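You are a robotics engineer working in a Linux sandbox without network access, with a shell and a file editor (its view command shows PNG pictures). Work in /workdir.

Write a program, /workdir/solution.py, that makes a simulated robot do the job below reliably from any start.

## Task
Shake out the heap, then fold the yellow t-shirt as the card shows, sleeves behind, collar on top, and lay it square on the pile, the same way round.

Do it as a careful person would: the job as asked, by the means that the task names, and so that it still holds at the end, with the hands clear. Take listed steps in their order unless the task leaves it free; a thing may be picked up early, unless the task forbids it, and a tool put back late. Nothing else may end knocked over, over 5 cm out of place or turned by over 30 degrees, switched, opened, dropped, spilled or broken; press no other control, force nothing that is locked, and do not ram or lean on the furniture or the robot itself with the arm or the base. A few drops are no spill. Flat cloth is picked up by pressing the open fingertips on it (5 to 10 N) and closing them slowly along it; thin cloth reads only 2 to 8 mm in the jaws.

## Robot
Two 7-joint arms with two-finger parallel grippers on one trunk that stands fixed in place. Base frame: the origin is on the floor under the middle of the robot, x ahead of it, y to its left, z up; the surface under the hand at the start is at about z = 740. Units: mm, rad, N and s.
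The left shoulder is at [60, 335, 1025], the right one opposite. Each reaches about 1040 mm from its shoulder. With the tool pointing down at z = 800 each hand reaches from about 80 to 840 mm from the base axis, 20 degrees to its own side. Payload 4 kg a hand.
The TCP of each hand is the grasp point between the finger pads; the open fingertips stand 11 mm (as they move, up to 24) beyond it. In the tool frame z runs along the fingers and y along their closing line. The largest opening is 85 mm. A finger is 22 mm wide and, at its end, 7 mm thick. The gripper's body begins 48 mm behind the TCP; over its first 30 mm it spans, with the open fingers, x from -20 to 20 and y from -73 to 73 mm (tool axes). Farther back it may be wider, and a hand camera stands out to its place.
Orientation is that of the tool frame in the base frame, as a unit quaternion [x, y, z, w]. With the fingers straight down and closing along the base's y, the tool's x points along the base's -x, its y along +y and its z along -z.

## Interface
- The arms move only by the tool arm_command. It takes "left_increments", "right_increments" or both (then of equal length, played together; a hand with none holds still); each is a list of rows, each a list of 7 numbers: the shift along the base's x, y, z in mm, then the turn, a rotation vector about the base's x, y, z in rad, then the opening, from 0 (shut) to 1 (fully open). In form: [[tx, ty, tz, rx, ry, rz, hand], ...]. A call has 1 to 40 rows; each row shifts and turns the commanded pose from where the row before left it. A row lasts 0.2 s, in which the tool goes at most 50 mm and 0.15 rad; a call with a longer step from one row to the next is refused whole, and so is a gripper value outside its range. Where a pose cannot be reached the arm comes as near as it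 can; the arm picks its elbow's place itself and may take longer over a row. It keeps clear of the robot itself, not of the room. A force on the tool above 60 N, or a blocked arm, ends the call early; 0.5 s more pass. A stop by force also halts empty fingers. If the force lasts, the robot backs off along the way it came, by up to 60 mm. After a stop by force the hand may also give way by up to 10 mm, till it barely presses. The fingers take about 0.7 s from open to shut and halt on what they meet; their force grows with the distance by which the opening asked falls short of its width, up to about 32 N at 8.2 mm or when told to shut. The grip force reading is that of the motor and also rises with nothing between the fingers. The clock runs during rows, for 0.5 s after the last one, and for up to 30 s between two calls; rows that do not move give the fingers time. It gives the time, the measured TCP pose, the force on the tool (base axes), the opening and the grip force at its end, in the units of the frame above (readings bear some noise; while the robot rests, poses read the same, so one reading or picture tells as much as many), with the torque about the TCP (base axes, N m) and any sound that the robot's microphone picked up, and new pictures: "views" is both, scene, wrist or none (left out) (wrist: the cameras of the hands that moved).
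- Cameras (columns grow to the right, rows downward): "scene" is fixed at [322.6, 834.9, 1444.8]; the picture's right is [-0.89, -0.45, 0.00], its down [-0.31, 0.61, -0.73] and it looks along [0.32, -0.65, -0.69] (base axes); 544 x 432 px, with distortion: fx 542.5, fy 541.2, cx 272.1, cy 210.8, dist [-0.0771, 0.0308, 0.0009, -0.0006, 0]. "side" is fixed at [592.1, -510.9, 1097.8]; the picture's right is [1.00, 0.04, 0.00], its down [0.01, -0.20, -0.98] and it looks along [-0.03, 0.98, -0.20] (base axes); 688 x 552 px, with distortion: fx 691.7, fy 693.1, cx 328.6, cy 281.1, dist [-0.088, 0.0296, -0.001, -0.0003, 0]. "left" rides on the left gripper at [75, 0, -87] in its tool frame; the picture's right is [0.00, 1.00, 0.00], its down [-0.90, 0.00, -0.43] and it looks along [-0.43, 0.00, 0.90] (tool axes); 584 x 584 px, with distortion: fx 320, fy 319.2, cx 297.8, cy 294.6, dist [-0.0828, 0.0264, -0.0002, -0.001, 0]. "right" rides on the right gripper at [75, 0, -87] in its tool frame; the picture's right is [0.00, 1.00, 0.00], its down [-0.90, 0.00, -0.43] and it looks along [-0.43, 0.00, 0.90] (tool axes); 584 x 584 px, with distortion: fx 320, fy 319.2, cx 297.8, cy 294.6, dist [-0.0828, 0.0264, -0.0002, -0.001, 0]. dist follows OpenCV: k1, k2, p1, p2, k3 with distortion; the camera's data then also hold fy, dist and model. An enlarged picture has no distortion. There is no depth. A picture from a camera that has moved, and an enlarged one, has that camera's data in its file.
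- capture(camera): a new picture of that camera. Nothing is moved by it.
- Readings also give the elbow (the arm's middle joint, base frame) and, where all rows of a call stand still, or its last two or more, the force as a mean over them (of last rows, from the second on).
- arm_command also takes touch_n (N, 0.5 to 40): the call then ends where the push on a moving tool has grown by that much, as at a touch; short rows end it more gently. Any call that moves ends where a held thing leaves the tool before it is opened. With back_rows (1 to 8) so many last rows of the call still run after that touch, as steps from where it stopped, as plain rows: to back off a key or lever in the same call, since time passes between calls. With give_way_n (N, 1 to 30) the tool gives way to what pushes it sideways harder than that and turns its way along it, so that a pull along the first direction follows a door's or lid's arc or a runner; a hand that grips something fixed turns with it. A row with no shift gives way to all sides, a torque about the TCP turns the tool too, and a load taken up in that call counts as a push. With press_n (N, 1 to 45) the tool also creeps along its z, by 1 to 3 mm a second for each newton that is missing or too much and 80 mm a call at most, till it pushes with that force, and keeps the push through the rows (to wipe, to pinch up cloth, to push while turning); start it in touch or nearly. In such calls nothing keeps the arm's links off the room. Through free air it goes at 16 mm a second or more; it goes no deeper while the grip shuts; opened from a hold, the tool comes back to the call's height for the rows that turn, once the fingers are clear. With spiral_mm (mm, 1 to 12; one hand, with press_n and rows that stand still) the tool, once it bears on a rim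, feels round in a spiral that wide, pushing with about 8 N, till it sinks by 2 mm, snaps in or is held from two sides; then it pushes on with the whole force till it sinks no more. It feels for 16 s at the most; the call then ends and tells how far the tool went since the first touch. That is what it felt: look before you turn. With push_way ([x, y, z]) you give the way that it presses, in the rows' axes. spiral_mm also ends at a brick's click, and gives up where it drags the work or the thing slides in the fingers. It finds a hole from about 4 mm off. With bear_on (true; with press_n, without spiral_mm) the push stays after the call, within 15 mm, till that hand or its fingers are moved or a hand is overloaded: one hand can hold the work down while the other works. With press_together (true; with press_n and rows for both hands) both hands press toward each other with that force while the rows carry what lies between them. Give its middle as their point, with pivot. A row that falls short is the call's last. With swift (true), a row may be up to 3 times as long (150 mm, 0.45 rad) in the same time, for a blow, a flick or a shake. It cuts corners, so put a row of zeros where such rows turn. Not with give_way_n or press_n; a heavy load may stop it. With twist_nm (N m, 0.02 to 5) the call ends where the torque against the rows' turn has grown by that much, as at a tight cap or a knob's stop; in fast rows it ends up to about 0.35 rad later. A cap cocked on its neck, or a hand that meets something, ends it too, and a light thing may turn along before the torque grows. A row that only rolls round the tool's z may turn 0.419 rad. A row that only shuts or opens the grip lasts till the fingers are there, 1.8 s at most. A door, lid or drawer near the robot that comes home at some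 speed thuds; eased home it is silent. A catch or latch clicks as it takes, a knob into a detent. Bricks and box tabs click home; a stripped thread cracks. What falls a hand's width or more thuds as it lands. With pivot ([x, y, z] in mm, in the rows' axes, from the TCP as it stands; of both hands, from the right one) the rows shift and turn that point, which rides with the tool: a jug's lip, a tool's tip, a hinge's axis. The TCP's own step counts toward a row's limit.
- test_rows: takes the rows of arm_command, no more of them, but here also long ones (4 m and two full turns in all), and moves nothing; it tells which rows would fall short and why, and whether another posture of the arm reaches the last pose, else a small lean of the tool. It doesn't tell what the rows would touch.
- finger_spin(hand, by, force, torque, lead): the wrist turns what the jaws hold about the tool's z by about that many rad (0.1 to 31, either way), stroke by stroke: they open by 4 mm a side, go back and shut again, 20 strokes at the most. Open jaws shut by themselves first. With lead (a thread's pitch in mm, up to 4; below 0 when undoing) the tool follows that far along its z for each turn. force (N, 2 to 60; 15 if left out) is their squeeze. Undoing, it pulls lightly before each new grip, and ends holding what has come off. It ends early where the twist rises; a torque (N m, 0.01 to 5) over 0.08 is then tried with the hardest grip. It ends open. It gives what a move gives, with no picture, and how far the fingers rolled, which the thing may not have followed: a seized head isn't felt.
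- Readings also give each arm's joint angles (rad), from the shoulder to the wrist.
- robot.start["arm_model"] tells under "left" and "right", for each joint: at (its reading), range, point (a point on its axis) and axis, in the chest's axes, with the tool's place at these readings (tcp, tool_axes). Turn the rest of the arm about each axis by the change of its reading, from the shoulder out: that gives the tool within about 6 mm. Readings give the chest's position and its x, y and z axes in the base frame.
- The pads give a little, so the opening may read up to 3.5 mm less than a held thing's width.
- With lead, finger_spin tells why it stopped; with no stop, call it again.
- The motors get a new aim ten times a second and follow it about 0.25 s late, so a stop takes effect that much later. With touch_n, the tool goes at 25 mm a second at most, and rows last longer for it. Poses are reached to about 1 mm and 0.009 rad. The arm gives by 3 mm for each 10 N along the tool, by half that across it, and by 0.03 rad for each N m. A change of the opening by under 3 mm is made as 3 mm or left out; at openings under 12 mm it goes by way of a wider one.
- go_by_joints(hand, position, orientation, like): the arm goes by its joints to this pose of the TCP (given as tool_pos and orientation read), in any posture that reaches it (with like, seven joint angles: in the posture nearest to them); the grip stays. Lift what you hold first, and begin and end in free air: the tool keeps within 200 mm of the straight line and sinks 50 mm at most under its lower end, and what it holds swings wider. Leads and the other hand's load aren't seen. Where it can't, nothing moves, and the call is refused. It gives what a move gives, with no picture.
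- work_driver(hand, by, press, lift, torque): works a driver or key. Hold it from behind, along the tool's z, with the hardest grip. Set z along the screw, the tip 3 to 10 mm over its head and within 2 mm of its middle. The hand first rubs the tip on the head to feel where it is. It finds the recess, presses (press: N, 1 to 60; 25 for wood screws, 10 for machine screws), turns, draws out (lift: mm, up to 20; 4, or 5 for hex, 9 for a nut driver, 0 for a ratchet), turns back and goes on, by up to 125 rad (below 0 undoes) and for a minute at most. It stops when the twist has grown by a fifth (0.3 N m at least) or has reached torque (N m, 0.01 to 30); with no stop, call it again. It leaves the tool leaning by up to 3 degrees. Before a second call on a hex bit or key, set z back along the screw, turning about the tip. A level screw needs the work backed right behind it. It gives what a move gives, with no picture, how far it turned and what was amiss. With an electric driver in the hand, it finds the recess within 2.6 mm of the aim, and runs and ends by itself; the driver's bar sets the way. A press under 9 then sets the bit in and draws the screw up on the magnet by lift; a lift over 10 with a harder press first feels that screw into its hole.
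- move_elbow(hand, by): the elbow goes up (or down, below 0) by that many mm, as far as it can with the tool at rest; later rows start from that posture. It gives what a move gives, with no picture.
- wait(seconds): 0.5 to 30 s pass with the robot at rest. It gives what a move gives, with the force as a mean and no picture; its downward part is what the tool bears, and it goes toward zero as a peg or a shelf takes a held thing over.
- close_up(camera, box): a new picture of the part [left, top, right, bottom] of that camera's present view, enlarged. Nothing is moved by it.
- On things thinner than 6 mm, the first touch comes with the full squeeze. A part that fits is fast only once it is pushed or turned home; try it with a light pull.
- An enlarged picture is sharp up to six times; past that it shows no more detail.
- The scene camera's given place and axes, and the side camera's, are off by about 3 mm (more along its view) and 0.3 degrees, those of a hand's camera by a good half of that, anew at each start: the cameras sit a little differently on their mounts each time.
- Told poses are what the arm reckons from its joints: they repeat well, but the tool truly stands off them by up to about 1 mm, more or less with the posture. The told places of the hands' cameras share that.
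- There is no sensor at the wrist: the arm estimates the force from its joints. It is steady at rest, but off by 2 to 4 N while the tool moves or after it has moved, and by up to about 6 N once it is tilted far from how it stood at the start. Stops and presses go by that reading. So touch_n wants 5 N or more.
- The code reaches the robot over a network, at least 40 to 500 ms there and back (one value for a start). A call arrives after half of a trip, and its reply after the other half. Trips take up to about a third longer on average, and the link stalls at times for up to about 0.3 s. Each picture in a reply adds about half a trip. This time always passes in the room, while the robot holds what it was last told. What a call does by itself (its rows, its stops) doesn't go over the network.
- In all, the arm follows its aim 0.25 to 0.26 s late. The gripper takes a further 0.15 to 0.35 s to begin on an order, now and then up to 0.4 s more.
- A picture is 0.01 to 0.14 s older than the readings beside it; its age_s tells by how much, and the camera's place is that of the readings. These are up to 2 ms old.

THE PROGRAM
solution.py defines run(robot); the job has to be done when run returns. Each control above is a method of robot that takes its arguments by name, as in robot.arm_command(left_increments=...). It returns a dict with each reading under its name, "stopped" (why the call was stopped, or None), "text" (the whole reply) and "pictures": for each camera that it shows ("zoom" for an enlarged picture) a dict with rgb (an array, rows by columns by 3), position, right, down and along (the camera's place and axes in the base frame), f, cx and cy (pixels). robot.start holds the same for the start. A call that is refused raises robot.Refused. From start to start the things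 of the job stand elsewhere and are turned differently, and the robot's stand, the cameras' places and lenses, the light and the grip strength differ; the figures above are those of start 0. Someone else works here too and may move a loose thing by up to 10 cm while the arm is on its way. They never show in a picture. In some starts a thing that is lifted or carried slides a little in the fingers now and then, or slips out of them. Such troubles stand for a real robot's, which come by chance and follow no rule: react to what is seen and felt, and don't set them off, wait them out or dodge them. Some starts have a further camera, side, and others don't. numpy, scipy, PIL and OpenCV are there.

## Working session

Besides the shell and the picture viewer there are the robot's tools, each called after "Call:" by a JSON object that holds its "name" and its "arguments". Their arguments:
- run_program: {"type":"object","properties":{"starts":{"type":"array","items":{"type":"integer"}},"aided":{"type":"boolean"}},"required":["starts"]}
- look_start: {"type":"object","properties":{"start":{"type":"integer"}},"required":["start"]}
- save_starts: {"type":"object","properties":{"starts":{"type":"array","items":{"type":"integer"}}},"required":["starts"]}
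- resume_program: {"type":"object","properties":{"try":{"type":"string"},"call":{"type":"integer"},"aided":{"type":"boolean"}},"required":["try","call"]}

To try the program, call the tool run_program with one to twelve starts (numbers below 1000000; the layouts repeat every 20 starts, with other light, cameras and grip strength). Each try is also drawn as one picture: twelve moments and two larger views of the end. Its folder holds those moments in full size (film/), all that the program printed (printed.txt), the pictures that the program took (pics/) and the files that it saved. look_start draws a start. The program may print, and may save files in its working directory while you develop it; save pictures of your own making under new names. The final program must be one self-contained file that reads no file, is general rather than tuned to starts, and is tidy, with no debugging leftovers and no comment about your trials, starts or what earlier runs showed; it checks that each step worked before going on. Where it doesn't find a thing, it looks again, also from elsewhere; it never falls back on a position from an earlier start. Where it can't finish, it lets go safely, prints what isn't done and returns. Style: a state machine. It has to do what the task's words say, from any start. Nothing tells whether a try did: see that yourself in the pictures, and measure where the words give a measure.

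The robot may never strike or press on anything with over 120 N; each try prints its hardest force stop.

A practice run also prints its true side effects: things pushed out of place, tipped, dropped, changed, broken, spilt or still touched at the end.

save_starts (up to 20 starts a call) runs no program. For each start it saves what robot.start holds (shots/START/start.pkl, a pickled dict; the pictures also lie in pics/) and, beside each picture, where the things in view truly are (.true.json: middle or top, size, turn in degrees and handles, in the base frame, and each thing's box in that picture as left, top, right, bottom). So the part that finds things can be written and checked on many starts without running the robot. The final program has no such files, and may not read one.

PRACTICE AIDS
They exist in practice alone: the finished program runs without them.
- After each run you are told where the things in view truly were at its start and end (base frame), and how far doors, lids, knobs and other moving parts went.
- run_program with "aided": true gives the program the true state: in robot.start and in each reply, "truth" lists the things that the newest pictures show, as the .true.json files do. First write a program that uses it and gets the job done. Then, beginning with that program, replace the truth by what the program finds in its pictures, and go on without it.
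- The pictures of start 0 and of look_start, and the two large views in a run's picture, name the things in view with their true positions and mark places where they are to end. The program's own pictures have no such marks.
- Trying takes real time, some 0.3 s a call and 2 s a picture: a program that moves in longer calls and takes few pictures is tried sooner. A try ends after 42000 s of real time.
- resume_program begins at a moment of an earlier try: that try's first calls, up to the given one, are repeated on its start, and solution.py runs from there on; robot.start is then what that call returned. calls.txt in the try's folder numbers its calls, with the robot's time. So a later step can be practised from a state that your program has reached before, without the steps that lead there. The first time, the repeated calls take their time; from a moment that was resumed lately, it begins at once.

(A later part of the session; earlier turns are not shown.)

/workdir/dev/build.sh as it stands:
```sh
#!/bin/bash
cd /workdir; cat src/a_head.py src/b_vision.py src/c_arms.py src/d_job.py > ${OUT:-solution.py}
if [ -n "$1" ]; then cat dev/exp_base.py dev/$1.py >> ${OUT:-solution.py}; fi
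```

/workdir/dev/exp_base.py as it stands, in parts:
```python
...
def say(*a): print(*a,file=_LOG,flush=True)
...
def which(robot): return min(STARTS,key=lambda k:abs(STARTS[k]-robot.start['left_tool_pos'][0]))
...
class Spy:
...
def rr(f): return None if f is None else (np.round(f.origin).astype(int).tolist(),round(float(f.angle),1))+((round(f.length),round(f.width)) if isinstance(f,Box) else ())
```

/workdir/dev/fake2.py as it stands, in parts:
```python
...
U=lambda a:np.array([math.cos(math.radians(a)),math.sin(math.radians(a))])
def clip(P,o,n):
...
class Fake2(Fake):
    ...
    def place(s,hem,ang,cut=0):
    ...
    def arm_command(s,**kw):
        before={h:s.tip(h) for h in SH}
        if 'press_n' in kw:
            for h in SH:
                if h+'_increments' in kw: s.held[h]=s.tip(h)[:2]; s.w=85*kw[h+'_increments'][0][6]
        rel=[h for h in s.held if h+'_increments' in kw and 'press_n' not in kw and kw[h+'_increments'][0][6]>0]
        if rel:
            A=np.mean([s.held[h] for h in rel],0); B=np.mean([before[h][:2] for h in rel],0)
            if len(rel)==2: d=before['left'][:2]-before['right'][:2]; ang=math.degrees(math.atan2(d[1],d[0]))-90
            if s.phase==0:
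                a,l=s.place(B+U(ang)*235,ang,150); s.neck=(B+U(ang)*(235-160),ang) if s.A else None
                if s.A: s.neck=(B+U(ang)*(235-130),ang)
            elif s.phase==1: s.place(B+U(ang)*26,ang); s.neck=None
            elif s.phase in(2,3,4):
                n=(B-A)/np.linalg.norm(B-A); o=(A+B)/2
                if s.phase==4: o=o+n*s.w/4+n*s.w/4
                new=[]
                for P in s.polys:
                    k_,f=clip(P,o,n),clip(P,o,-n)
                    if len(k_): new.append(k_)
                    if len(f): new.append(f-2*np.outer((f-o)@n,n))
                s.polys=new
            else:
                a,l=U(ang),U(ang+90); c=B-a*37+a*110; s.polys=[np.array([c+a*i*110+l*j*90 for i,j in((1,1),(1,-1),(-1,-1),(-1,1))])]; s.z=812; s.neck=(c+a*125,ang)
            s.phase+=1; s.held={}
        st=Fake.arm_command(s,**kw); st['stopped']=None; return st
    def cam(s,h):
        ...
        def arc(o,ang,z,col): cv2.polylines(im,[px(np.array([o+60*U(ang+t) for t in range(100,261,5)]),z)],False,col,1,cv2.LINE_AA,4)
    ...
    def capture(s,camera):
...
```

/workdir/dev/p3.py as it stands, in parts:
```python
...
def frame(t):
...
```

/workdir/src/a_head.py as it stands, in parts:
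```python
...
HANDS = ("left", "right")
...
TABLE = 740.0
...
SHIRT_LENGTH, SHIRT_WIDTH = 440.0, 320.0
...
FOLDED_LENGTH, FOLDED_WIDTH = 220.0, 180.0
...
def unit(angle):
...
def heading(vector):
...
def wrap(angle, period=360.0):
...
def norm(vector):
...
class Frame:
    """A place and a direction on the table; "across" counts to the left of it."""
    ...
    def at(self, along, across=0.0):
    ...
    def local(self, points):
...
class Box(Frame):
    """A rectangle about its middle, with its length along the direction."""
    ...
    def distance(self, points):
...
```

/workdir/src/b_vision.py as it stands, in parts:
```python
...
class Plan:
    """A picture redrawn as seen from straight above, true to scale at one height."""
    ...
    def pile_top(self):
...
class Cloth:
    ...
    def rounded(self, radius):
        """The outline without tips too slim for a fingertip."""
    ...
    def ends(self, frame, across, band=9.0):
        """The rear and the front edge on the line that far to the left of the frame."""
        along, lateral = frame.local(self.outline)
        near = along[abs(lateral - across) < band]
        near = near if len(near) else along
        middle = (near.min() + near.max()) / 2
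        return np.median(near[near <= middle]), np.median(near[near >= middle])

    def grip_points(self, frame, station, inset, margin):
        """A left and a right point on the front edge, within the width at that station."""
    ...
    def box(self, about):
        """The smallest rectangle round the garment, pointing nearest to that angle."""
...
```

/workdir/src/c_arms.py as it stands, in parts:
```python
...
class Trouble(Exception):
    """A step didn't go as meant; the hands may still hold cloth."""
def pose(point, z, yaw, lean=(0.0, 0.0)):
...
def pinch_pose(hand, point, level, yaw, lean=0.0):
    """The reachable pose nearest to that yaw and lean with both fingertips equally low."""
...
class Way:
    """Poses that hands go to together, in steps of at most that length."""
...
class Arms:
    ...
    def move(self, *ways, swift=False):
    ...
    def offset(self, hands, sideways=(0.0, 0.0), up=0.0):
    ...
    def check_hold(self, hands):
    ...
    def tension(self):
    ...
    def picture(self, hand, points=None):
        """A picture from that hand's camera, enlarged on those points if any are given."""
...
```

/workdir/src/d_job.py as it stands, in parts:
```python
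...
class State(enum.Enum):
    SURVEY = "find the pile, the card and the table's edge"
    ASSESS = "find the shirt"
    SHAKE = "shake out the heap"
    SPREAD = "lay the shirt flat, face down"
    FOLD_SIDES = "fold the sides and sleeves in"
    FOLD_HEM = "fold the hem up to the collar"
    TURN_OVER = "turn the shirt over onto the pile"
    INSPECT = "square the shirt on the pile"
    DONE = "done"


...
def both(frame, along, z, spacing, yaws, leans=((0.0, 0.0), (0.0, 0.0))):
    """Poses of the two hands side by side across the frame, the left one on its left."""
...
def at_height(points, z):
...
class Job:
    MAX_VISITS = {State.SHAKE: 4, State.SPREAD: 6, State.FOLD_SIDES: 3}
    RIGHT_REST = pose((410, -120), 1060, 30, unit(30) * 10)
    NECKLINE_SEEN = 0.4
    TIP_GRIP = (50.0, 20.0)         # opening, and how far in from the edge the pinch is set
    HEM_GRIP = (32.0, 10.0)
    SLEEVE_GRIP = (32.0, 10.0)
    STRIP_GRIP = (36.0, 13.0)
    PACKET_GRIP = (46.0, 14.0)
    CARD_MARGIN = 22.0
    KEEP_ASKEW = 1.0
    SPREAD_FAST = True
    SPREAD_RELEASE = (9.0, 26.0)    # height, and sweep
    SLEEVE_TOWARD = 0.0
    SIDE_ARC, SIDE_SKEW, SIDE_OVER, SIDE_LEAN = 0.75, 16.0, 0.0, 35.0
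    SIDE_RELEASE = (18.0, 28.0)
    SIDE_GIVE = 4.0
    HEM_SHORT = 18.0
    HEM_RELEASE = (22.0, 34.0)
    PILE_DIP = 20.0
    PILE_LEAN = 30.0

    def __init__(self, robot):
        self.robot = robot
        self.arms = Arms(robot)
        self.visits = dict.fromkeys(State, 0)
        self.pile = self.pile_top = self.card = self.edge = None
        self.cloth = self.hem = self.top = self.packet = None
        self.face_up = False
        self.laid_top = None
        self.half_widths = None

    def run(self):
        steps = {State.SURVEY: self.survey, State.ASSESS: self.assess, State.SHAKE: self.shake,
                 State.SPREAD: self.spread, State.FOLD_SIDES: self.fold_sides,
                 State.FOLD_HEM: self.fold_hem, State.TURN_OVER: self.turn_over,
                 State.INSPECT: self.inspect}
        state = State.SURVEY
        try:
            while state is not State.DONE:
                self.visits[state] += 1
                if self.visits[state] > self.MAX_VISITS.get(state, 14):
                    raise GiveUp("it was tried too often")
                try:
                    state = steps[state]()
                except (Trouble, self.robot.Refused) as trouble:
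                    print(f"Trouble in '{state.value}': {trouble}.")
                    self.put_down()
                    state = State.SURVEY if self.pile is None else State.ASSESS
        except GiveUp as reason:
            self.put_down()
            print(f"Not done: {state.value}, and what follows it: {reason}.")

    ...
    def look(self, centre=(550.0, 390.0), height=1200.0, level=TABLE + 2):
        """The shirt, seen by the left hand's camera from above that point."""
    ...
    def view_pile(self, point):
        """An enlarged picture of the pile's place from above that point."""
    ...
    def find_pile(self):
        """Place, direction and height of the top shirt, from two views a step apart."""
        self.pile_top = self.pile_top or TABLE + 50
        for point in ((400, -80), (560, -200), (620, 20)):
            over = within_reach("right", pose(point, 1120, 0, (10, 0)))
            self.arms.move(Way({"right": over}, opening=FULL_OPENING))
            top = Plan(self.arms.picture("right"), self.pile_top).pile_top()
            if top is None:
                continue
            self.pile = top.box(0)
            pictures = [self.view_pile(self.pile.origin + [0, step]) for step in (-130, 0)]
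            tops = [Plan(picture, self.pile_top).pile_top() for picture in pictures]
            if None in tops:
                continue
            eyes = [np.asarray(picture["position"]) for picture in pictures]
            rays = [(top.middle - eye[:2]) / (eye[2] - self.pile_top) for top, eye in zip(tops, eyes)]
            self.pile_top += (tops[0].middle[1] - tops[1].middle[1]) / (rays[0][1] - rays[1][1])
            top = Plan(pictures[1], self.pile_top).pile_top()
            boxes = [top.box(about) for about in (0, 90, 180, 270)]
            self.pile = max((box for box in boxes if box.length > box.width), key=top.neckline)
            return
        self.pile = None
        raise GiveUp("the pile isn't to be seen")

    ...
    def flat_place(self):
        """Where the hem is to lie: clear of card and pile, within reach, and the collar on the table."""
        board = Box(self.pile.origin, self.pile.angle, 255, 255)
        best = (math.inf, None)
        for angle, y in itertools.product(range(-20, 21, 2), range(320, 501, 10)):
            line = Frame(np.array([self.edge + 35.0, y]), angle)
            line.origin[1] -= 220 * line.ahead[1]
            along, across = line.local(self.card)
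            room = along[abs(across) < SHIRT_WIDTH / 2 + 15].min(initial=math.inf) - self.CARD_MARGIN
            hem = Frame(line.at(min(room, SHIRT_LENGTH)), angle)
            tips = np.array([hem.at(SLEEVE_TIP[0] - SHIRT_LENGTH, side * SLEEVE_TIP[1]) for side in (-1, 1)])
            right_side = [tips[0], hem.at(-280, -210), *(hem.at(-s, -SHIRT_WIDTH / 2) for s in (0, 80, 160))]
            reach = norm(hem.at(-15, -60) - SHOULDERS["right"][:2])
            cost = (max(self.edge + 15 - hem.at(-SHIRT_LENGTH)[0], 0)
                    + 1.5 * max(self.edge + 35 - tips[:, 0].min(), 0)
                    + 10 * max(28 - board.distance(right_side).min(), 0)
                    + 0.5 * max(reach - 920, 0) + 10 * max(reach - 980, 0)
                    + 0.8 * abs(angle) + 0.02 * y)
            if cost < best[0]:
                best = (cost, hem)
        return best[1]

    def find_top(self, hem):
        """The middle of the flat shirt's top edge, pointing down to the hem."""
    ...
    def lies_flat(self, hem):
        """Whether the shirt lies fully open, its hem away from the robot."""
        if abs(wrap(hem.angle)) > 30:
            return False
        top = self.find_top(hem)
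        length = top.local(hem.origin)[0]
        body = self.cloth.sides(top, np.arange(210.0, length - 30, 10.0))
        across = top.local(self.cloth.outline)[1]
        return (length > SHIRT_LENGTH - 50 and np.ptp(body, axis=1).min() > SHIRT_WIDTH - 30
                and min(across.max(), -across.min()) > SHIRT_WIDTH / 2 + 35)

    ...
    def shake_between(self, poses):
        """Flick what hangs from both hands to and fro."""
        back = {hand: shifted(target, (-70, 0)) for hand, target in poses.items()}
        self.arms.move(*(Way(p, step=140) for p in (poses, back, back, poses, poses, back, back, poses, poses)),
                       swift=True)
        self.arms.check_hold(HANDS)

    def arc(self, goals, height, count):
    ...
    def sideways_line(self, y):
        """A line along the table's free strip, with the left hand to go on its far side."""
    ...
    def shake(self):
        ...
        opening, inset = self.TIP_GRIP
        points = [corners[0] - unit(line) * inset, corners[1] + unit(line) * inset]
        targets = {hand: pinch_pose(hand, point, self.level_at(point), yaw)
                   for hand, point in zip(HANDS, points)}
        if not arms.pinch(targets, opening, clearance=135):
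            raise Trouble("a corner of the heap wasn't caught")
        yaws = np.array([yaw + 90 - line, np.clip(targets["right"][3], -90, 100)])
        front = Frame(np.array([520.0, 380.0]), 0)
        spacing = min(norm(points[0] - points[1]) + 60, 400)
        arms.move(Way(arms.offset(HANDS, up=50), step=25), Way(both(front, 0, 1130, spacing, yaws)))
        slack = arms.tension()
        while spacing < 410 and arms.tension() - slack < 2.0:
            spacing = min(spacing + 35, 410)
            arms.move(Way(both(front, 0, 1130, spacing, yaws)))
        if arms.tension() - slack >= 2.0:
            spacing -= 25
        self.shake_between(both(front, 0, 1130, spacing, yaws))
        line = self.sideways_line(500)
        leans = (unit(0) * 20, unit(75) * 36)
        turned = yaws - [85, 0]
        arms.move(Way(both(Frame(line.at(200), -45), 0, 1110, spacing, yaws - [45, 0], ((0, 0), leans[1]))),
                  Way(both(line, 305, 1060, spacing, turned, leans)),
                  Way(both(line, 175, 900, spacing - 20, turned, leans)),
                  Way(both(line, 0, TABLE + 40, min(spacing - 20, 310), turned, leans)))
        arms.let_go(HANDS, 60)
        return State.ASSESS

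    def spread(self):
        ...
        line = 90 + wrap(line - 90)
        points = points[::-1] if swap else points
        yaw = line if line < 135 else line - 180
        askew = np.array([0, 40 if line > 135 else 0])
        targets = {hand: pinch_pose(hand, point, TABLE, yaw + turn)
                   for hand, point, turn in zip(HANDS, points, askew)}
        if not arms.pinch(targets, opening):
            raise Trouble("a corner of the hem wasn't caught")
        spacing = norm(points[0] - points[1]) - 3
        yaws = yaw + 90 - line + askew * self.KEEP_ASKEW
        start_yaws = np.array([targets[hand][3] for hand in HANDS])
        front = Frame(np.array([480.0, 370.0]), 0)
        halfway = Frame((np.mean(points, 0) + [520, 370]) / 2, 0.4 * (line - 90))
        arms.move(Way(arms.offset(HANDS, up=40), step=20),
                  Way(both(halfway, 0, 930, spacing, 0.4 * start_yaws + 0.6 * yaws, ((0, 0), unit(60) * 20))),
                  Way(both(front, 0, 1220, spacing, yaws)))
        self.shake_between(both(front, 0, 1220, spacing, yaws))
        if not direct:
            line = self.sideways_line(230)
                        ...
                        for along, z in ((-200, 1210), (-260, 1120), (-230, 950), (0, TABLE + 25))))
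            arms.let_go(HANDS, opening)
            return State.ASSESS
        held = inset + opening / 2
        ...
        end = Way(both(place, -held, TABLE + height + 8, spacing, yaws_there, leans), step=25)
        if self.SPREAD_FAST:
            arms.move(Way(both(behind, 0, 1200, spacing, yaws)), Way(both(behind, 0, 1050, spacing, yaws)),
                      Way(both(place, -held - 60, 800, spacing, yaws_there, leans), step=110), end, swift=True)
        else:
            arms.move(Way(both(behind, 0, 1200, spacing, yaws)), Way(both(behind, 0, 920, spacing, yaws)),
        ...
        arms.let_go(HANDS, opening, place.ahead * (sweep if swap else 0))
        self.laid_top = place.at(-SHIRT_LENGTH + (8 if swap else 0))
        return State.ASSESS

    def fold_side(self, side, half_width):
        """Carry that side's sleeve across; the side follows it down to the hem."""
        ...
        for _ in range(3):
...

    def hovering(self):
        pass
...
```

View /workdir/out/a.png

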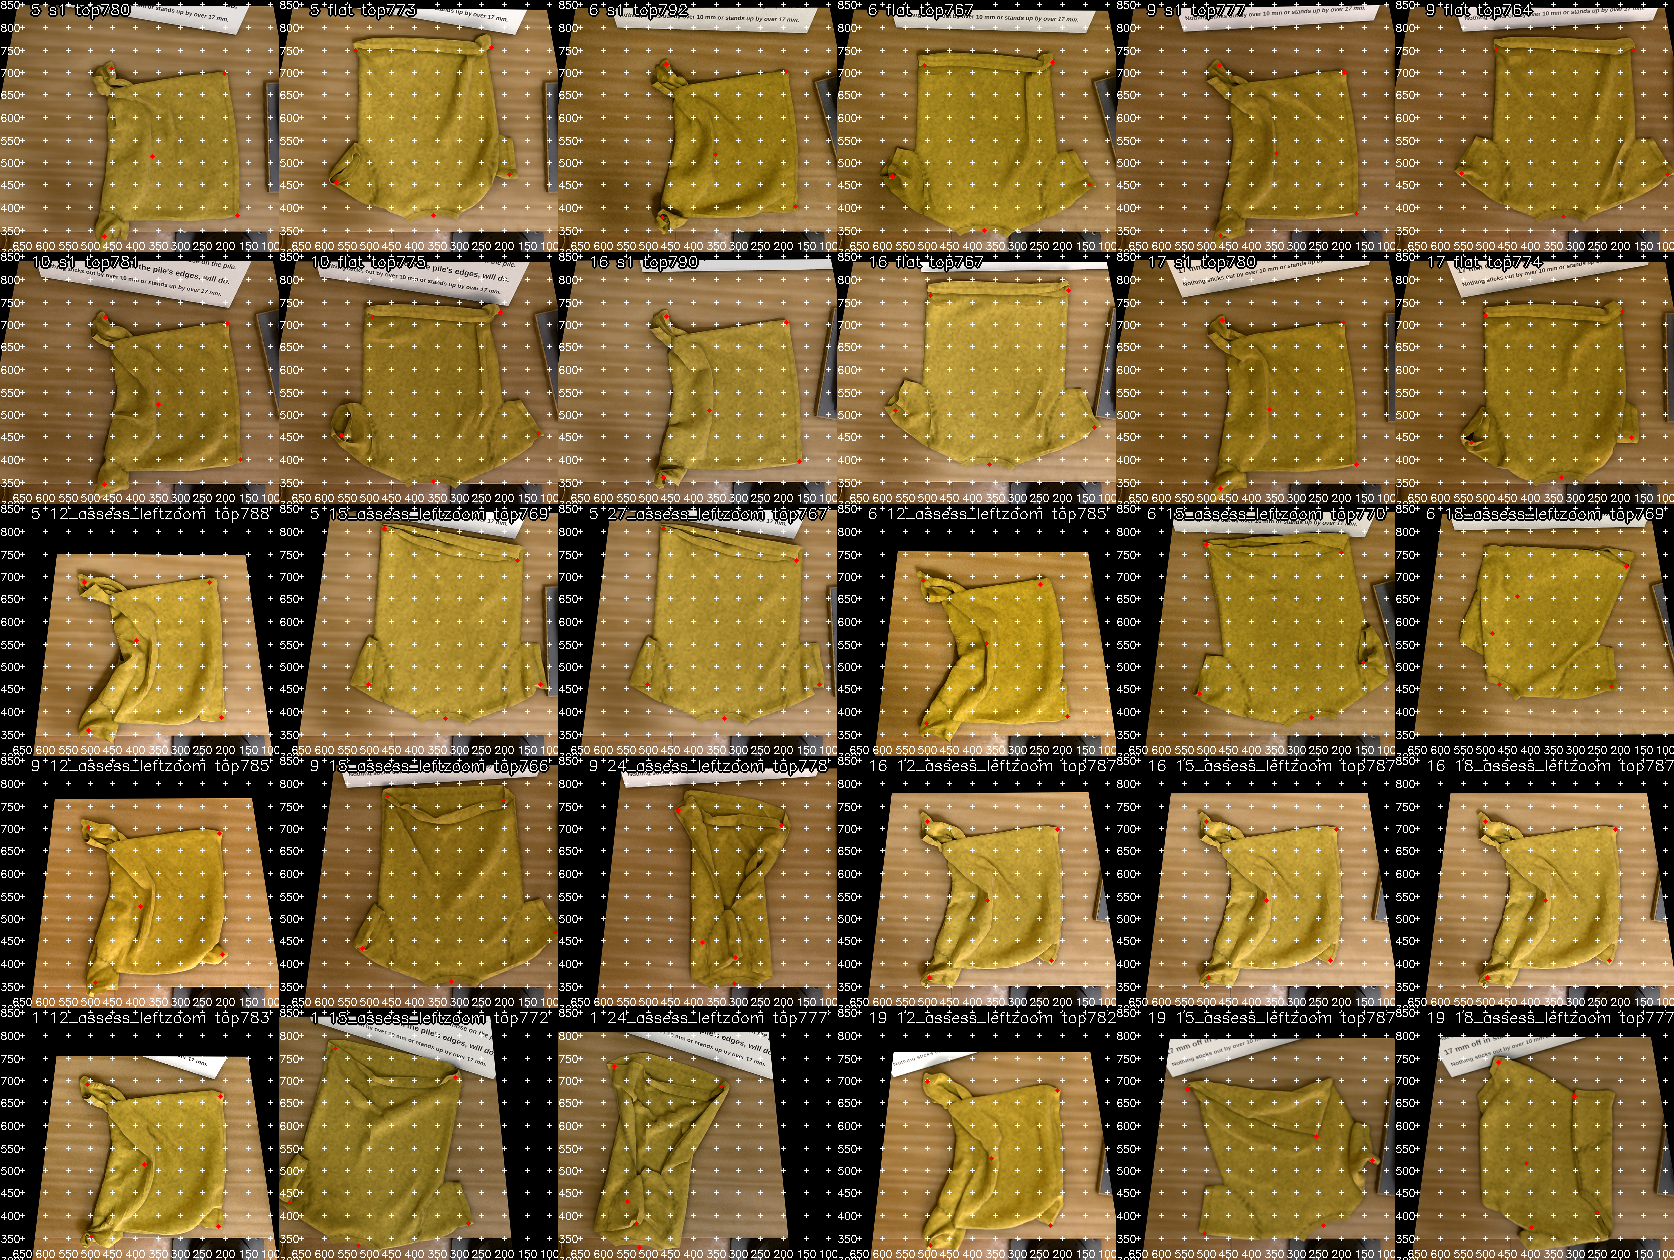

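```bash
cd /workdir && cp -r src /tmp/src_006 && python3 - <<'E'
import re
p='src/b_vision.py'; s=open(p).read()
s=s.replace("""        middle = (near.min() + near.max()) / 2
        return np.median(near[near <= middle]), np.median(near[near >= middle])
""","""        return np.median(near[near < near.min() + 12]), np.median(near[near > near.max() - 12])
""")
open(p,'w').write(s)
p='src/d_job.py'; s=open(p).read()
s=s.replace("""    FOLD_HEM = "fold""","""    FOLD_CORNERS = "fold the hem's corners in"
    FOLD_HEM = "fold""")
a=s.index("    TIP_GRIP = "); b=s.index("    def __init__(self, robot):\n        self.robot = robot\n        self.arms")
s=s[:a]+'''    TIP_GRIP = (50.0, 20.0)         # opening, and how far in from the edge the pinch is set
    HEM_GRIP = (40.0, 16.0)
    SLEEVE_GRIP = (32.0, 10.0)
    CORNER_GRIP = (28.0, 8.0)
    STRIP_GRIP = (36.0, 13.0)
    PACKET_GRIP = (46.0, 14.0)
    SHAKE_SPACING = 430.0
    CARD_MARGIN = 16.0
    KEEP_ASKEW = 0.0
    SPREAD_RELEASE = (6.0, 26.0)    # height, and sweep
    SIDE_ARC, SIDE_LEAN = 0.75, 35.0
    SIDE_RELEASE = (18.0, 28.0)
    SIDE_GIVE = 7.0
    CORNER_TURN, CORNER_OVER, CORNER_SHORT = 45.0, 10.0, 16.0
    CORNER_RELEASE = (13.0, 26.0)
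    HEM_BEND, HEM_ASKEW, HEM_LEAN = 15.0, 0.0, 0.0
    HEM_RELEASE = (22.0, 34.0)
    PACKET_ASKEW = 0.0
    PILE_DIP = 20.0
    PILE_LEAN = 30.0
    PILE_RELEASE = (20.0, 18.0, 12.0)

'''+s[b:]
s=s.replace("""                 State.FOLD_HEM: self.fold_hem, State.TURN_OVER: self.turn_over,
                 State.INSPECT: self.inspect}""","""                 State.FOLD_CORNERS: self.fold_corners, State.FOLD_HEM: self.fold_hem,
                 State.TURN_OVER: self.turn_over, State.INSPECT: self.inspect}""")
s=s.replace("""            top = Plan(pictures[1], self.pile_top).pile_top()
""","""            top = Plan(pictures[1], self.pile_top).pile_top()
            self.pile_top += 9      # the outline lies below the rounded top
""")
s=s.replace("""                    + 0.5 * max(reach - 920, 0) + 10 * max(reach - 980, 0)
                    + 0.8 * abs(angle) + 0.02 * y)""","""                    + 0.35 * max(reach - 910, 0) + 10 * max(reach - 975, 0)
                    + 1.2 * abs(angle) + 1.5 * max(abs(angle) - 8, 0) + 0.02 * y)""")
s=s.replace("""                and min(across.max(), -across.min()) > SHIRT_WIDTH / 2 + 35)""","""                and min(across.max(), -across.min()) > SHIRT_WIDTH / 2 - 5)""")
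a=s.index("        spacing = min(norm(points[0] - points[1]) + 60, 400)"); b=s.index("        arms.let_go(HANDS, 60)")
s=s[:a]+'''        spacing, high = min(norm(points[0] - points[1]) + 80, 400), 1185
        arms.move(Way(arms.offset(HANDS, up=50), step=25), Way(both(front, 0, high, spacing, yaws)))
        slack = arms.tension()
        while spacing < self.SHAKE_SPACING and arms.tension() - slack < 4.0:
            spacing = min(spacing + 50, self.SHAKE_SPACING)
            arms.move(Way(both(front, 0, high, spacing, yaws)))
        if arms.tension() - slack >= 4.0:
            spacing -= 25
        self.shake_between(both(front, 0, high, spacing, yaws))
        line = self.sideways_line(0)
        leans = (unit(0) * 20, unit(75) * 36)
        turned = yaws - [85, 0]
        arms.move(Way(both(Frame(line.at(-300), -45), 0, high, spacing, yaws - [45, 0], ((0, 0), leans[1]))),
                  *(Way(both(line, -y, z, width, turned, leans))
                    for y, z, width in ((165, high - 10, spacing), (200, 1110, spacing), (390, 930, spacing - 20),
                                        (520, TABLE + 45, min(spacing - 20, 320)))))
'''+s[b:]
a=s.index("        if self.SPREAD_FAST:"); b=s.index("        arms.check_hold(HANDS)\n        arms.let_go(HANDS, opening, place.ahead")
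s=s[:a]+'''        arms.move(Way(both(behind, 0, 1200, spacing, yaws)), Way(both(behind, 0, 1050, spacing, yaws)),
                  Way(both(place, -held - 60, 800, spacing, yaws_there, leans), step=110), end, swift=True)
'''+s[b:]
s=s.replace("""        spacing = norm(points[0] - points[1]) - 3
""","""        spacing = norm(points[0] - points[1])
        spacing += np.clip(SHIRT_WIDTH - 48 - spacing, -4, 12)
""")
s=s.replace("self.laid_top = place.at(-SHIRT_LENGTH + (8 if swap else 0))","self.laid_top = place.at(-SHIRT_LENGTH + (15 if swap else 0))")
a=s.index("    def fold_side(self"); b=s.index("    def hovering")
s=s[:a]+'''    def fold_sleeve(self, side, half_width):
        """Carry that side's sleeve across; the side follows it most of the way to the hem."""
        arms, top = self.arms, self.top
        out = top.left * side
        opening, inset = self.SLEEVE_GRIP
        board = Box(self.pile.origin, self.pile.angle, 250, 250)
        for _ in range(3):
            outline = self.cloth.rounded(10)
            outline = outline[(top.local(outline)[0] < 200) & (outline[:, 0] > self.edge + 25)]
            point = outline[np.argmax(outline @ out)] - out * inset
            while board.distance(point + out * opening / 2) < 18:
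                point -= out * 3
            if arms.pinch({"left": pinch_pose("left", point, TABLE, top.angle)}, opening):
                break
            arms.let_go(["left"], opening)
            self.look()
        arms.check_hold(["left"])
        radius = side * top.local(point)[1] - half_width - self.SIDE_GIVE
        height, sweep = self.SIDE_RELEASE
        goal = pose(point - out * 2 * radius, TABLE + height, top.angle, out * self.SIDE_LEAN)
        arms.move(*self.arc({"left": goal}, radius * self.SIDE_ARC, 10))
        arms.check_hold(["left"])
        arms.let_go(["left"], opening, -out * sweep)

    def fold_sides(self):
        stations = np.arange(220.0, 381.0, 20.0)
        left_edge = self.cloth.sides(self.top, stations)[:, 1]
        self.fold_sleeve(-1, FOLDED_WIDTH / 2 + 2)
        moved = self.look().sides(self.top, stations)[:, 1] - left_edge
        slope, shift = np.polyfit(stations, moved, 1)
        turn = float(np.clip(math.degrees(math.atan(slope)), -4, 4))
        self.top = Frame(self.top.at(0, np.clip(shift, -25, 25)), self.top.angle + turn)
        right = -np.median(self.cloth.sides(self.top, np.arange(60.0, 221.0, 20.0))[:, 0])
        if abs(right - FOLDED_WIDTH / 2) > 45:
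            raise Trouble("the right side didn't fold in")
        self.fold_sleeve(1, np.clip(FOLDED_WIDTH + 4 - right, 82, 102))
        if abs(self.strip_width() - FOLDED_WIDTH) > 60:
            raise Trouble("the left side didn't fold in")
        return State.FOLD_CORNERS

    def strip_width(self):
        """Look again, and centre the frame on the upper half of the folded strip."""
        stations = np.arange(60.0, 221.0, 20.0)
        sides = self.look().sides(self.top, stations)
        slope, shift = np.polyfit(stations, sides.mean(1), 1)
        self.top = Frame(self.top.at(0, shift), self.top.angle + math.degrees(math.atan(slope)))
        return float(np.median(np.ptp(sides, axis=1)))

    def fold_corner(self, side, half_width):
        arms, top = self.arms, self.top
        out = top.left * side
        outline = self.cloth.rounded(4)
        outline = outline[top.local(outline)[0] > 280]
        tip = outline[np.argmax(outline @ out)]
        if side * top.local(tip)[1] < half_width + 8:
            return
        opening, inset = self.CORNER_GRIP
        if not arms.pinch({"left": pinch_pose("left", tip - out * inset, TABLE, top.angle, 28)}, opening):
            arms.let_go(["left"], opening)
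            return
        length = self.cloth.ends(top, 0, 40)[1]
        across = 2 * half_width - SHIRT_WIDTH / 2 + inset + opening / 2 + 2 - self.CORNER_OVER
        height, sweep = self.CORNER_RELEASE
        goal = pose(top.at(length - self.CORNER_SHORT, side * across), TABLE + height,
                    top.angle + side * self.CORNER_TURN, top.ahead * 22 + out * self.SIDE_LEAN)
        arms.move(*self.arc({"left": goal}, 48, 8))
        arms.let_go(["left"], opening, -out * sweep)

    def fold_corners(self):
        half_width = np.median(np.ptp(self.cloth.sides(self.top, np.arange(60.0, 221.0, 20.0)), axis=1)) / 2
        for side in (-1, 1):
            self.fold_corner(side, half_width)
        self.strip_width()
        return State.FOLD_HEM

    def fold_hem(self):
        arms, cloth, top = self.arms, self.cloth, self.top
        opening, inset = self.STRIP_GRIP
        length = cloth.ends(top, 0, 60)[1]
        points = cloth.grip_points(top, length - 25, inset, 22 if self.HEM_ASKEW else 28)
        targets = {"left": pinch_pose("left", points[0], TABLE + 3, top.angle + 90 + self.HEM_ASKEW, -14),
                   "right": pinch_pose("right", points[1], TABLE + 3, top.angle + 90 - self.HEM_ASKEW, 14)}
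        if not arms.pinch(targets, opening):
            raise Trouble("the hem wasn't caught")
        height, sweep = self.HEM_RELEASE
        held_at = top.local(np.mean(points, 0))[0] - opening / 2
        yaws = [2 * (top.angle + 90) - targets[hand][3] for hand in HANDS]
        leans = [top.left * tilt + top.ahead * self.HEM_LEAN for tilt in (-16, 18)]
        goals = both(top, 2 * (FOLDED_LENGTH + 2) - held_at + self.HEM_BEND, TABLE + height,
                     norm(points[0] - points[1]) - 2, yaws, leans)
        arms.move(*self.arc(goals, 130, 12))
        arms.check_hold(HANDS)
        arms.let_go(HANDS, opening, top.ahead * -sweep)
        self.packet = self.look(top.at(FOLDED_LENGTH / 2), 1130, TABLE + 14).box(top.angle)
        return State.TURN_OVER

    def turn_over(self):
        arms, cloth, packet = self.arms, self.cloth, self.packet
        self.find_pile()
        opening, inset = self.PACKET_GRIP
        points = cloth.grip_points(packet, packet.length / 2 - 30, inset, 28)
        askew = np.array([1, -1]) * self.PACKET_ASKEW
        targets = {"left": pinch_pose("left", points[0], TABLE + 8, packet.angle + 90 + askew[0], -14),
                   "right": pinch_pose("right", points[1], TABLE + 8, packet.angle + 90 + askew[1], 18)}
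        arms.move(Way({"right": self.RIGHT_REST}))
        if not arms.pinch(targets, opening):
            raise Trouble("the folded shirt wasn't caught")
        grip = Frame(np.mean(points, 0), heading(points[0] - points[1]) - 90)
        spacing = norm(points[0] - points[1])
        held = inset + opening / 2
        hanging = packet.length - held + 5
        pile, high = self.pile, self.pile_top + hanging + 35

        def over(frame, along, z, flipped):
            leans = [frame.left * side * -17 + frame.ahead * self.PILE_LEAN * max(flipped, 0) for side in (1, -1)]
            return both(frame, along, z, spacing, frame.angle + 90 - askew * flipped, leans)

        far = pile.length / 2 + 22
        arms.move(Way(over(grip, -8, TABLE + 45, -1), step=18), Way(over(grip, -50, TABLE + 140, -0.5)),
                  Way(over(grip, -70, high, 0)), Way(over(pile, far, high, 0), step=35))
        arms.check_hold(HANDS)
        self.hovering()
        height, sweep, rise = self.PILE_RELEASE
        low = self.pile_top + hanging - self.PILE_DIP
        first, last = far - 40 - self.PILE_DIP, held - packet.length / 2
        ways = [Way(over(pile, far, low, 0), step=20), Way(over(pile, first, low - 6, 0), step=20)]
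        for part in np.linspace(0, 1, 8)[1:]:
            ways.append(Way(over(pile, first + (last - first) * part,
                                 low - 6 + (self.pile_top + height - low + 6) * part, part)))
        arms.move(*ways)
        arms.check_hold(HANDS)
        arms.let_go(HANDS, opening, pile.ahead * -sweep, rise)
        return State.INSPECT

'''+s[b:]
open(p,'w').write(s)
E
cat > dev/exp6.py <<'E'
VAR={ # layout: overrides
 2:dict(),
 12:dict(CORNER_TURN=0,STRIP_GRIP=(28,8),PACKET_GRIP=(60,14),PILE_LEAN=15),
 14:dict(CORNER_OVER=20,PACKET_GRIP=(36,8),PILE_DIP=0,HEM_RELEASE=(30,34),SHAKE_SPACING=450),
 15:dict(HEM_ASKEW=40,STRIP_GRIP=(32,16),PACKET_GRIP=(60,22),CORNER_GRIP=(36,12)),
 8:dict(CORNER_OVER=0,HEM_LEAN=20,PACKET_ASKEW=40,PACKET_GRIP=(46,20),PILE_RELEASE=(26,30,4)),
 3:dict(CORNER_SHORT=26,CORNER_RELEASE=(20,26),STRIP_GRIP=(44,12),PACKET_GRIP=(46,6),PILE_RELEASE=(14,0,20),SHAKE_SPACING=450),
 0:dict(CORNER_TURN=25,CORNER_RELEASE=(8,30),STRIP_GRIP=(28,4),PACKET_GRIP=(70,20),PILE_LEAN=0,PILE_DIP=0,PILE_RELEASE=(30,40,0)),
 7:dict(HEM_RELEASE=(16,36),PILE_LEAN=42,PACKET_GRIP=(36,12)),
 4:dict(CORNER_OVER=20,HEM_ASKEW=25,PACKET_ASKEW=25,PILE_RELEASE=(34,30,0),SHAKE_SPACING=450),
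 9:dict(PACKET_GRIP=(56,16),PILE_RELEASE=(26,30,4)),
 16:dict(KEEP_ASKEW=1,SPREAD_RELEASE=(0,40),CORNER_GRIP=(36,12),STRIP_GRIP=(44,16),PILE_DIP=0),
 6:dict(KEEP_ASKEW=-.4,HEM_GRIP=(44,8),SPREAD_RELEASE=(14,30),SHAKE_SPACING=450,PACKET_GRIP=(36,8),PILE_LEAN=42),
}
class Exp(Job):
    MAX_VISITS={State.SHAKE:2,State.SPREAD:2,State.FOLD_SIDES:1}
    def __init__(self,robot):
        Job.__init__(self,robot); A=self.arms; p0,l0=A.pinch,A.let_go
        def pinch(t,o,**kw):
            say('     targets',{h:np.round(v).astype(int).tolist() for h,v in t.items()}); r=p0(t,o,**kw)
            if self.visits[State.FOLD_CORNERS]: self.snap('left')
            return r
        def let_go(*a,**kw):
            if self.visits[State.FOLD_CORNERS]: self.snap('left',*(('scene','side') if self.visits[State.FOLD_HEM] else ()))
            return l0(*a,**kw)
        A.pinch,A.let_go=pinch,let_go
    def snap(self,*cams):
        for c in cams:
            try: self.robot.capture(camera=c)
            except self.robot.Refused: pass
    def edges(self): return self.cloth.sides(self.top,np.arange(40.,421,40)).round().astype(int).T.tolist()
    def survey(self):
        s=Job.survey(self); say('     pile',rr(self.pile),round(self.pile_top,1),'edge',self.edge,'place',rr(self.flat_place())); return s
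    def assess(self):
        s=Job.assess(self); say('     assess',s.name,'hem',rr(self.hem),'face_up',self.face_up,'top',rr(self.top),'laid',self.laid_top)
        if s is State.SPREAD and self.visits[State.SPREAD]>=1 and not self.face_up and abs(wrap(self.hem.angle))<30: self.top=self.find_top(self.hem); s=State.FOLD_SIDES; say('     forced on')
        return s
    def fold_sleeve(self,side,hw):
        say('     side',side,round(hw,1),'top',rr(self.top),self.edges()); Job.fold_sleeve(self,side,hw)
    def fold_corners(self):
        say('     corners top',rr(self.top),self.edges()); return Job.fold_corners(self)
    def stereo(self,centre):
        self.arms.move(Way({'left':self.arms.offset(['left'],(0,90))['left']}))
        lo,hi=self.cloth.outline.min(0)-40,self.cloth.outline.max(0)+40
        self.arms.picture('left',at_height(list(itertools.product(*zip(lo,hi))),755))
    def fold_hem(self):
        say('     strip top',rr(self.top),self.edges())
        s=Job.fold_hem(self); say('     packet',rr(self.packet)); self.stereo(self.packet.origin); return s
    def hovering(self):
        say('     pile',rr(self.pile),round(self.pile_top,1)); self.snap('left','scene','side')
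    def inspect(self):
        Job.inspect(self); self.view_pile(self.pile.origin+[0,-90]); self.snap('scene','side')
        return State.DONE
def run(robot):
    k=which(robot); v=VAR.get(k,{}); say(k,v); j=Exp(Spy(robot)); j.robot.job=j
    for a,b in v.items(): setattr(j.arms if a=='PRESS' else j,a,b)
    try: j.run()
    except Exception: say(traceback.format_exc()); print('CRASH',traceback.format_exc()[-60:])
E
python3 - <<'E'
p='/workdir/dev/fake2.py'; s=open(p).read()
s=s.replace("""            elif s.phase in(2,3,4):
                n=(B-A)/np.linalg.norm(B-A); o=(A+B)/2
                if s.phase==4: o=o+n*s.w/4+n*s.w/4
""","""            elif len(rel)==1 and s.phase>=4:
                s.polys=s.polys[:-1]; s.phase-=1
            elif s.phase in(2,3,4):
                n=(B-A)/np.linalg.norm(B-A); o=(A+B)/2
                if s.phase==4: o=o+n*s.w/4+n*s.w/4
""")
s=s.replace("""                s.polys=new
""","""                s.polys=new
                if s.phase==3:
                    hem,ang=s.hem; a,l=U(ang),U(ang+90)
                    s.polys+=[np.array([hem+l*g*70,hem-a*50+l*g*140,hem-a*180+l*g*80]) for g in(1,-1)]
""")
s=s.replace("s.place(B+U(ang)*26,ang); s.neck=None","s.place(B+U(ang)*34,ang); s.neck=None; s.hem=(B+U(ang)*34,ang)")
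open(p,'w').write(s)
E
dev/build.sh exp6 && time python3 dev/fake2.py 2 12 14 15 8 3 0 7 4 9 16 6 2>&1 | cut -c1-220; grep -h "place" /tmp/dry/{2,12,14,15,8,3,0,7,4,9,16,6}/log.txt
```

```text
== 2
The shirt lies on the pile, 179 by 218 mm, 1 mm along and 0 mm across from its middle, turned by -0 degrees; neckline 1.00.
   time 140 calls 59 pile (array([613.,  -4.]), 10.0)
   [shake] #22  > WARN {'gap': (18, 'upper', 'cam', 14, 26)}
   [spread.pinch] #28  > WARN {'gap': (8, 'upper', 'fore', 10, 15)}
   [spread] #30  > WARN {'gap': (25, 'upper', 'fore', 1, 17)}
   [turn_over] #97  > WARN {'left sing': np.float64(0.12), 'left j7': 176}
   [turn_over.let_go] #99  > WARN {'left sing': np.float64(0.19), 'right sing': np.float64(0.18), 'left j7': 174}
== 12
The shirt lies on the pile, 179 by 218 mm, 8 mm along and -0 mm across from its middle, turned by 0 degrees; neckline 0.95.
   time 138 calls 59 pile (array([507.,  -3.]), 5.0)
   [shake] #22  > WARN {'gap': (19, 'upper', 'cam', 14, 26)}
   [spread.pinch] #28  > WARN {'gap': (8, 'upper', 'fore', 10, 15)}
   [spread] #30  > WARN {'gap': (25, 'upper', 'fore', 1, 17)}
   [turn_over] #97  > WARN {'left sing': np.float64(0.15)}
   [turn_over.let_go] #99  > WARN {'left sing': np.float64(0.15)}
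== 14
The shirt lies on the pile, 180 by 217 mm, -10 mm along and 0 mm across from its middle, turned by 0 degrees; neckline 1.00.
   time 138 calls 60 pile (array([575.,  -8.]), -20.0)
   [shake] #23  > WARN {'gap': (14, 'upper', 'cam', 15, 26)}
   [spread.pinch] #29  > WARN {'gap': (8, 'upper', 'fore', 10, 15)}
   [spread] #31  > WARN {'gap': (25, 'upper', 'fore', 1, 17)}
   [fold_corners.fold_corner.pinch] #55  > WARN {'left sing': np.float64(0.13)}
   [fold_corners.fold_corner.pinch] #56  > WARN {'left sing': np.float64(0.13)}
   [fold_corners.fold_corner] #58  > WARN {'left sing': np.float64(0.17)}
== 15
The shirt lies on the pile, 180 by 218 mm, 16 mm along and -0 mm across from its middle, turned by -0 degrees; neckline 1.00.
   time 141 calls 59 pile (array([593., -19.]), 15.0)
   [shake] #22  > WARN {'gap': (19, 'upper', 'cam', 14, 26)}
   [spread.pinch] #28  > WARN {'gap': (8, 'upper', 'fore', 10, 15)}
   [spread] #30  > WARN {'gap': (25, 'upper', 'fore', 1, 17)}
   [fold_corners.fold_corner.pinch] #54  > WARN {'left sing': np.float64(0.18)}
   [fold_corners.fold_corner.pinch] #55  > WARN {'left sing': np.float64(0.18)}
   [fold_corners.fold_corner] #57  > WARN {'left sing': np.float64(0.2)}
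   [turn_over] #97  > WARN {'left sing': np.float64(0.2)}
   [turn_over.let_go] #99  > WARN {'right j7': -172}
== 8
The shirt lies on the pile, 179 by 217 mm, 7 mm along and 0 mm across from its middle, turned by -0 degrees; neckline 1.00.
   time 140 calls 59 pile (array([575.,  -2.]), -9.0)
   [shake] #22  > WARN {'gap': (19, 'upper', 'cam', 14, 26)}
   [spread.pinch] #28  > WARN {'gap': (9, 'upper', 'fore', 10, 15)}
   [fold_corners.fold_corner.pinch] #54  > WARN {'left sing': np.float64(0.19)}
   [fold_corners.fold_corner.pinch] #55  > WARN {'left sing': np.float64(0.19)}
   [turn_over] #97  > WARN {'left sing': np.float64(0.2), 'right sing': np.float64(0.09)}
   [turn_over.let_go] #99  > WARN {'left sing': np.float64(0.13)}
== 3
The shirt lies on the pile, 179 by 218 mm, -8 mm along and 0 mm across from its middle, turned by 0 degrees; neckline 1.00.
   time 141 calls 60 pile (array([615.,  -6.]), -17.0)
   [shake] #23  > WARN {'gap': (15, 'upper', 'cam', 15, 26)}
   [spread.pinch] #29  > WARN {'gap': (8, 'upper', 'fore', 10, 15)}
   [spread] #31  > WARN {'gap': (25, 'upper', 'fore', 1, 17)}
   [fold_corners.fold_corner.pinch] #55  > WARN {'left sing': np.float64(0.08)}
   [fold_corners.fold_corner.pinch] #56  > WARN {'left sing': np.float64(0.08)}
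   [fold_corners.fold_corner] #58  > WARN {'left sing': np.float64(0.17)}
   [turn_over] #98  > WARN {'right sing': np.float64(0.2)}
== 0
The shirt lies on the pile, 179 by 217 mm, 19 mm along and 0 mm across from its middle, turned by 0 degrees; neckline 0.20.
   time 138 calls 59 pile (array([511., -29.]), -2.0)
   [shake] #22  > WARN {'gap': (18, 'upper', 'cam', 14, 26)}
   [spread.pinch] #28  > WARN {'gap': (8, 'upper', 'fore', 10, 15)}
   [spread] #30  > WARN {'gap': (25, 'upper', 'fore', 1, 17)}
   [fold_corners.fold_corner.pinch] #54  > WARN {'left sing': np.float64(0.14)}
   [fold_corners.fold_corner.pinch] #55  > WARN {'left sing': np.float64(0.14)}
   [fold_corners.fold_corner] #57  > WARN {'left sing': np.float64(0.16)}
== 7
The shirt lies on the pile, 180 by 217 mm, -6 mm along and 0 mm across from its middle, turned by 0 degrees; neckline 1.00.
   time 143 calls 59 pile (array([606.,  -1.]), 24.0)
   [shake] #22  > WARN {'gap': (21, 'upper', 'cam', 14, 26)}
   [spread.pinch] #28  > WARN {'gap': (16, 'upper', 'fore', 10, 15)}
   [fold_corners.fold_corner.pinch] #54  > WARN {'left sing': np.float64(0.17)}
   [fold_corners.fold_corner.pinch] #55  > WARN {'left sing': np.float64(0.17)}
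   [turn_over] #97  > WARN {'left j7': 178}
   [inspect] #100  > WARN {'left j7': -172}
== 4
The shirt lies on the pile, 179 by 218 mm, 1 mm along and 0 mm across from its middle, turned by -0 degrees; neckline 1.00.
   time 141 calls 60 pile (array([536.,  -6.]), -7.0)
   [shake] #23  > WARN {'gap': (16, 'upper', 'cam', 14, 26)}
   [spread.pinch] #29  > WARN {'gap': (8, 'upper', 'fore', 10, 15)}
   [fold_corners.fold_corner.pinch] #55  > WARN {'left sing': np.float64(0.1)}
   [fold_corners.fold_corner.pinch] #56  > WARN {'left sing': np.float64(0.1)}
   [fold_corners.fold_corner] #58  > WARN {'left sing': np.float64(0.1)}
   [fold_corners.fold_corner] #64  > WARN {'left sing': np.float64(0.18)}
   [turn_over] #98  > WARN {'left sing': np.float64(0.12), 'right sing': np.float64(0.09)}
   [turn_over.let_go] #100  > WARN {'left sing': np.float64(0.04)}
== 9
The shirt lies on the pile, 179 by 217 mm, 8 mm along and -0 mm across from its middle, turned by -0 degrees; neckline 0.49.
   time 142 calls 59 pile (array([626., -36.]), 3.0)
   [shake] #22  > WARN {'gap': (19, 'upper', 'cam', 14, 26)}
   [turn_over] #97  > WARN {'left sing': np.float64(0.09), 'right sing': np.float64(0.16)}
   [turn_over.let_go] #99  > WARN {'left sing': np.float64(0.09), 'right sing': np.float64(0.12)}
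== 16
The shirt lies on the pile, 179 by 218 mm, -0 mm along and 0 mm across from its middle, turned by -0 degrees; neckline 1.00.
   time 140 calls 59 pile (array([594.,  -1.]), -8.0)
   [shake] #22  > WARN {'gap': (19, 'upper', 'cam', 14, 26)}
   [turn_over] #97  > WARN {'right sing': np.float64(0.08)}
   [turn_over.let_go] #99  > WARN {'left sing': np.float64(0.14), 'right sing': np.float64(0.18)}
== 6
The shirt lies on the pile, 180 by 217 mm, -10 mm along and 0 mm across from its middle, turned by 0 degrees; neckline 1.00.
   time 143 calls 60 pile (array([596.,  -9.]), 17.0)
   [shake] #23  > WARN {'gap': (15, 'upper', 'cam', 15, 26)}
   [spread] #33  > WARN {'right j7': -174}
   [fold_corners.fold_corner.pinch] #55  > WARN {'left sing': np.float64(0.2)}
   [fold_corners.fold_corner.pinch] #56  > WARN {'left sing': np.float64(0.2)}
   [inspect] #101  > WARN {'left j7': -178}
     pile ([613, -4], 10.0, 219, 185) 804.8 edge 343.0 place ([814, 319], -8.0)
     pile ([507, -3], 5.0, 219, 184) 805.3 edge 343.0 place ([814, 349], -8.0)
     pile ([575, -8], -20.0, 219, 185) 804.4 edge 343.0 place ([762, 323], -6.0)
     pile ([593, -19], 15.0, 219, 185) 804.4 edge 343.0 place ([763, 324], -2.0)
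     pile ([575, -2], -9.0, 219, 184) 805.1 edge 343.0 place ([796, 349], -6.0)
     pile ([615, -6], -17.0, 219, 185) 804.6 edge 343.0 place ([759, 397], -8.0)
     pile ([511, -29], -2.0, 219, 185) 804.7 edge 343.0 place ([754, 380], 0.0)
     pile ([606, -1], 24.0, 220, 185) 804.1 edge 343.0 place ([768, 419], -16.0)
     pile ([536, -6], -7.0, 219, 184) 804.7 edge 343.0 place ([725, 380], 0.0)
     pile ([625, -36], 3.0, 219, 184) 805.1 edge 343.0 place ([774, 330], 0.0)
     pile ([594, -1], -8.0, 219, 184) 804.7 edge 343.0 place ([814, 339], -8.0)
     pile ([596, -9], 17.0, 219, 185) 804.2 edge 343.0 place ([772, 344], -2.0)
real	0m36.974s
user	0m37.215s
sys	0m1.759s
```

```bash
cd /workdir && sed -i 's/line = Frame(np.array(\[self.edge + 35.0, y\]), angle)/line = Frame(np.array([self.edge + 16.0, y]), angle)/' src/d_job.py && dev/build.sh exp6 && python3 dev/fake2.py 2 12 8 16 2>&1 | grep -v WARN| cut -c1-220; grep -h "place" /tmp/dry/{2,12,8,16}/log.txt; grep -h targets /tmp/dry/{2,16}/log.txt
```

```text
== 2
The shirt lies on the pile, 179 by 218 mm, 1 mm along and 0 mm across from its middle, turned by 0 degrees; neckline 1.00.
   time 140 calls 59 pile (array([613.,  -4.]), 10.0)
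== 12
The shirt lies on the pile, 179 by 217 mm, 8 mm along and 0 mm across from its middle, turned by 0 degrees; neckline 0.99.
   time 138 calls 59 pile (array([507.,  -3.]), 5.0)
== 8
The shirt lies on the pile, 179 by 218 mm, 7 mm along and 0 mm across from its middle, turned by -0 degrees; neckline 1.00.
   time 140 calls 59 pile (array([575.,  -2.]), -9.0)
== 16
The shirt lies on the pile, 179 by 218 mm, -0 mm along and 0 mm across from its middle, turned by 0 degrees; neckline 1.00.
   time 141 calls 59 pile (array([594.,  -1.]), -8.0)
     pile ([613, -4], 10.0, 219, 185) 804.7 edge 343.0 place ([798, 325], -4.0)
     pile ([507, -3], 5.0, 219, 184) 805.3 edge 343.0 place ([795, 339], -8.0)
     pile ([575, -2], -9.0, 219, 184) 805.0 edge 343.0 place ([795, 339], -8.0)
     pile ([594, -1], -8.0, 219, 184) 804.7 edge 343.0 place ([795, 349], -8.0)
     targets {'left': [506, 515, 740, 125, 0, 0], 'right': [626, 342, 740, 92, -1, 50]}
     targets {'left': [674, 300, 740, 0, 0, 0], 'right': [396, 300, 740, 0, 2, 0]}
     targets {'left': [433, 117, 740, -4, 0, 0]}
     targets {'left': [470, 581, 740, -4, 0, 0]}
     targets {'left': [735, 197, 740, -4, 28, -2]}
     targets {'left': [754, 460, 740, -4, 28, -2]}
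     targets {'left': [788, 389, 743, 80, 2, 14], 'right': [779, 254, 743, 71, 18, 53]}
     targets {'left': [564, 403, 748, 86, -1, -14], 'right': [555, 273, 748, 86, 1, 18]}
     targets {'left': [506, 518, 740, 125, 0, 0], 'right': [626, 345, 740, 89, 1, 46]}
     targets {'left': [396, 300, 740, 0, 0, 0], 'right': [674, 300, 740, 40, 25, 21]}
     targets {'left': [416, 168, 740, -8, 0, 0]}
     targets {'left': [486, 628, 740, -8, 0, 0]}
     targets {'left': [723, 231, 740, -8, 28, -4]}
     targets {'left': [760, 483, 740, -8, 28, -4]}
     targets {'left': [786, 414, 743, 82, 2, 14], 'right': [767, 280, 743, 70, 19, 53]}
     targets {'left': [565, 444, 748, 82, -2, -14], 'right': [546, 314, 748, 82, 3, 20]}
```

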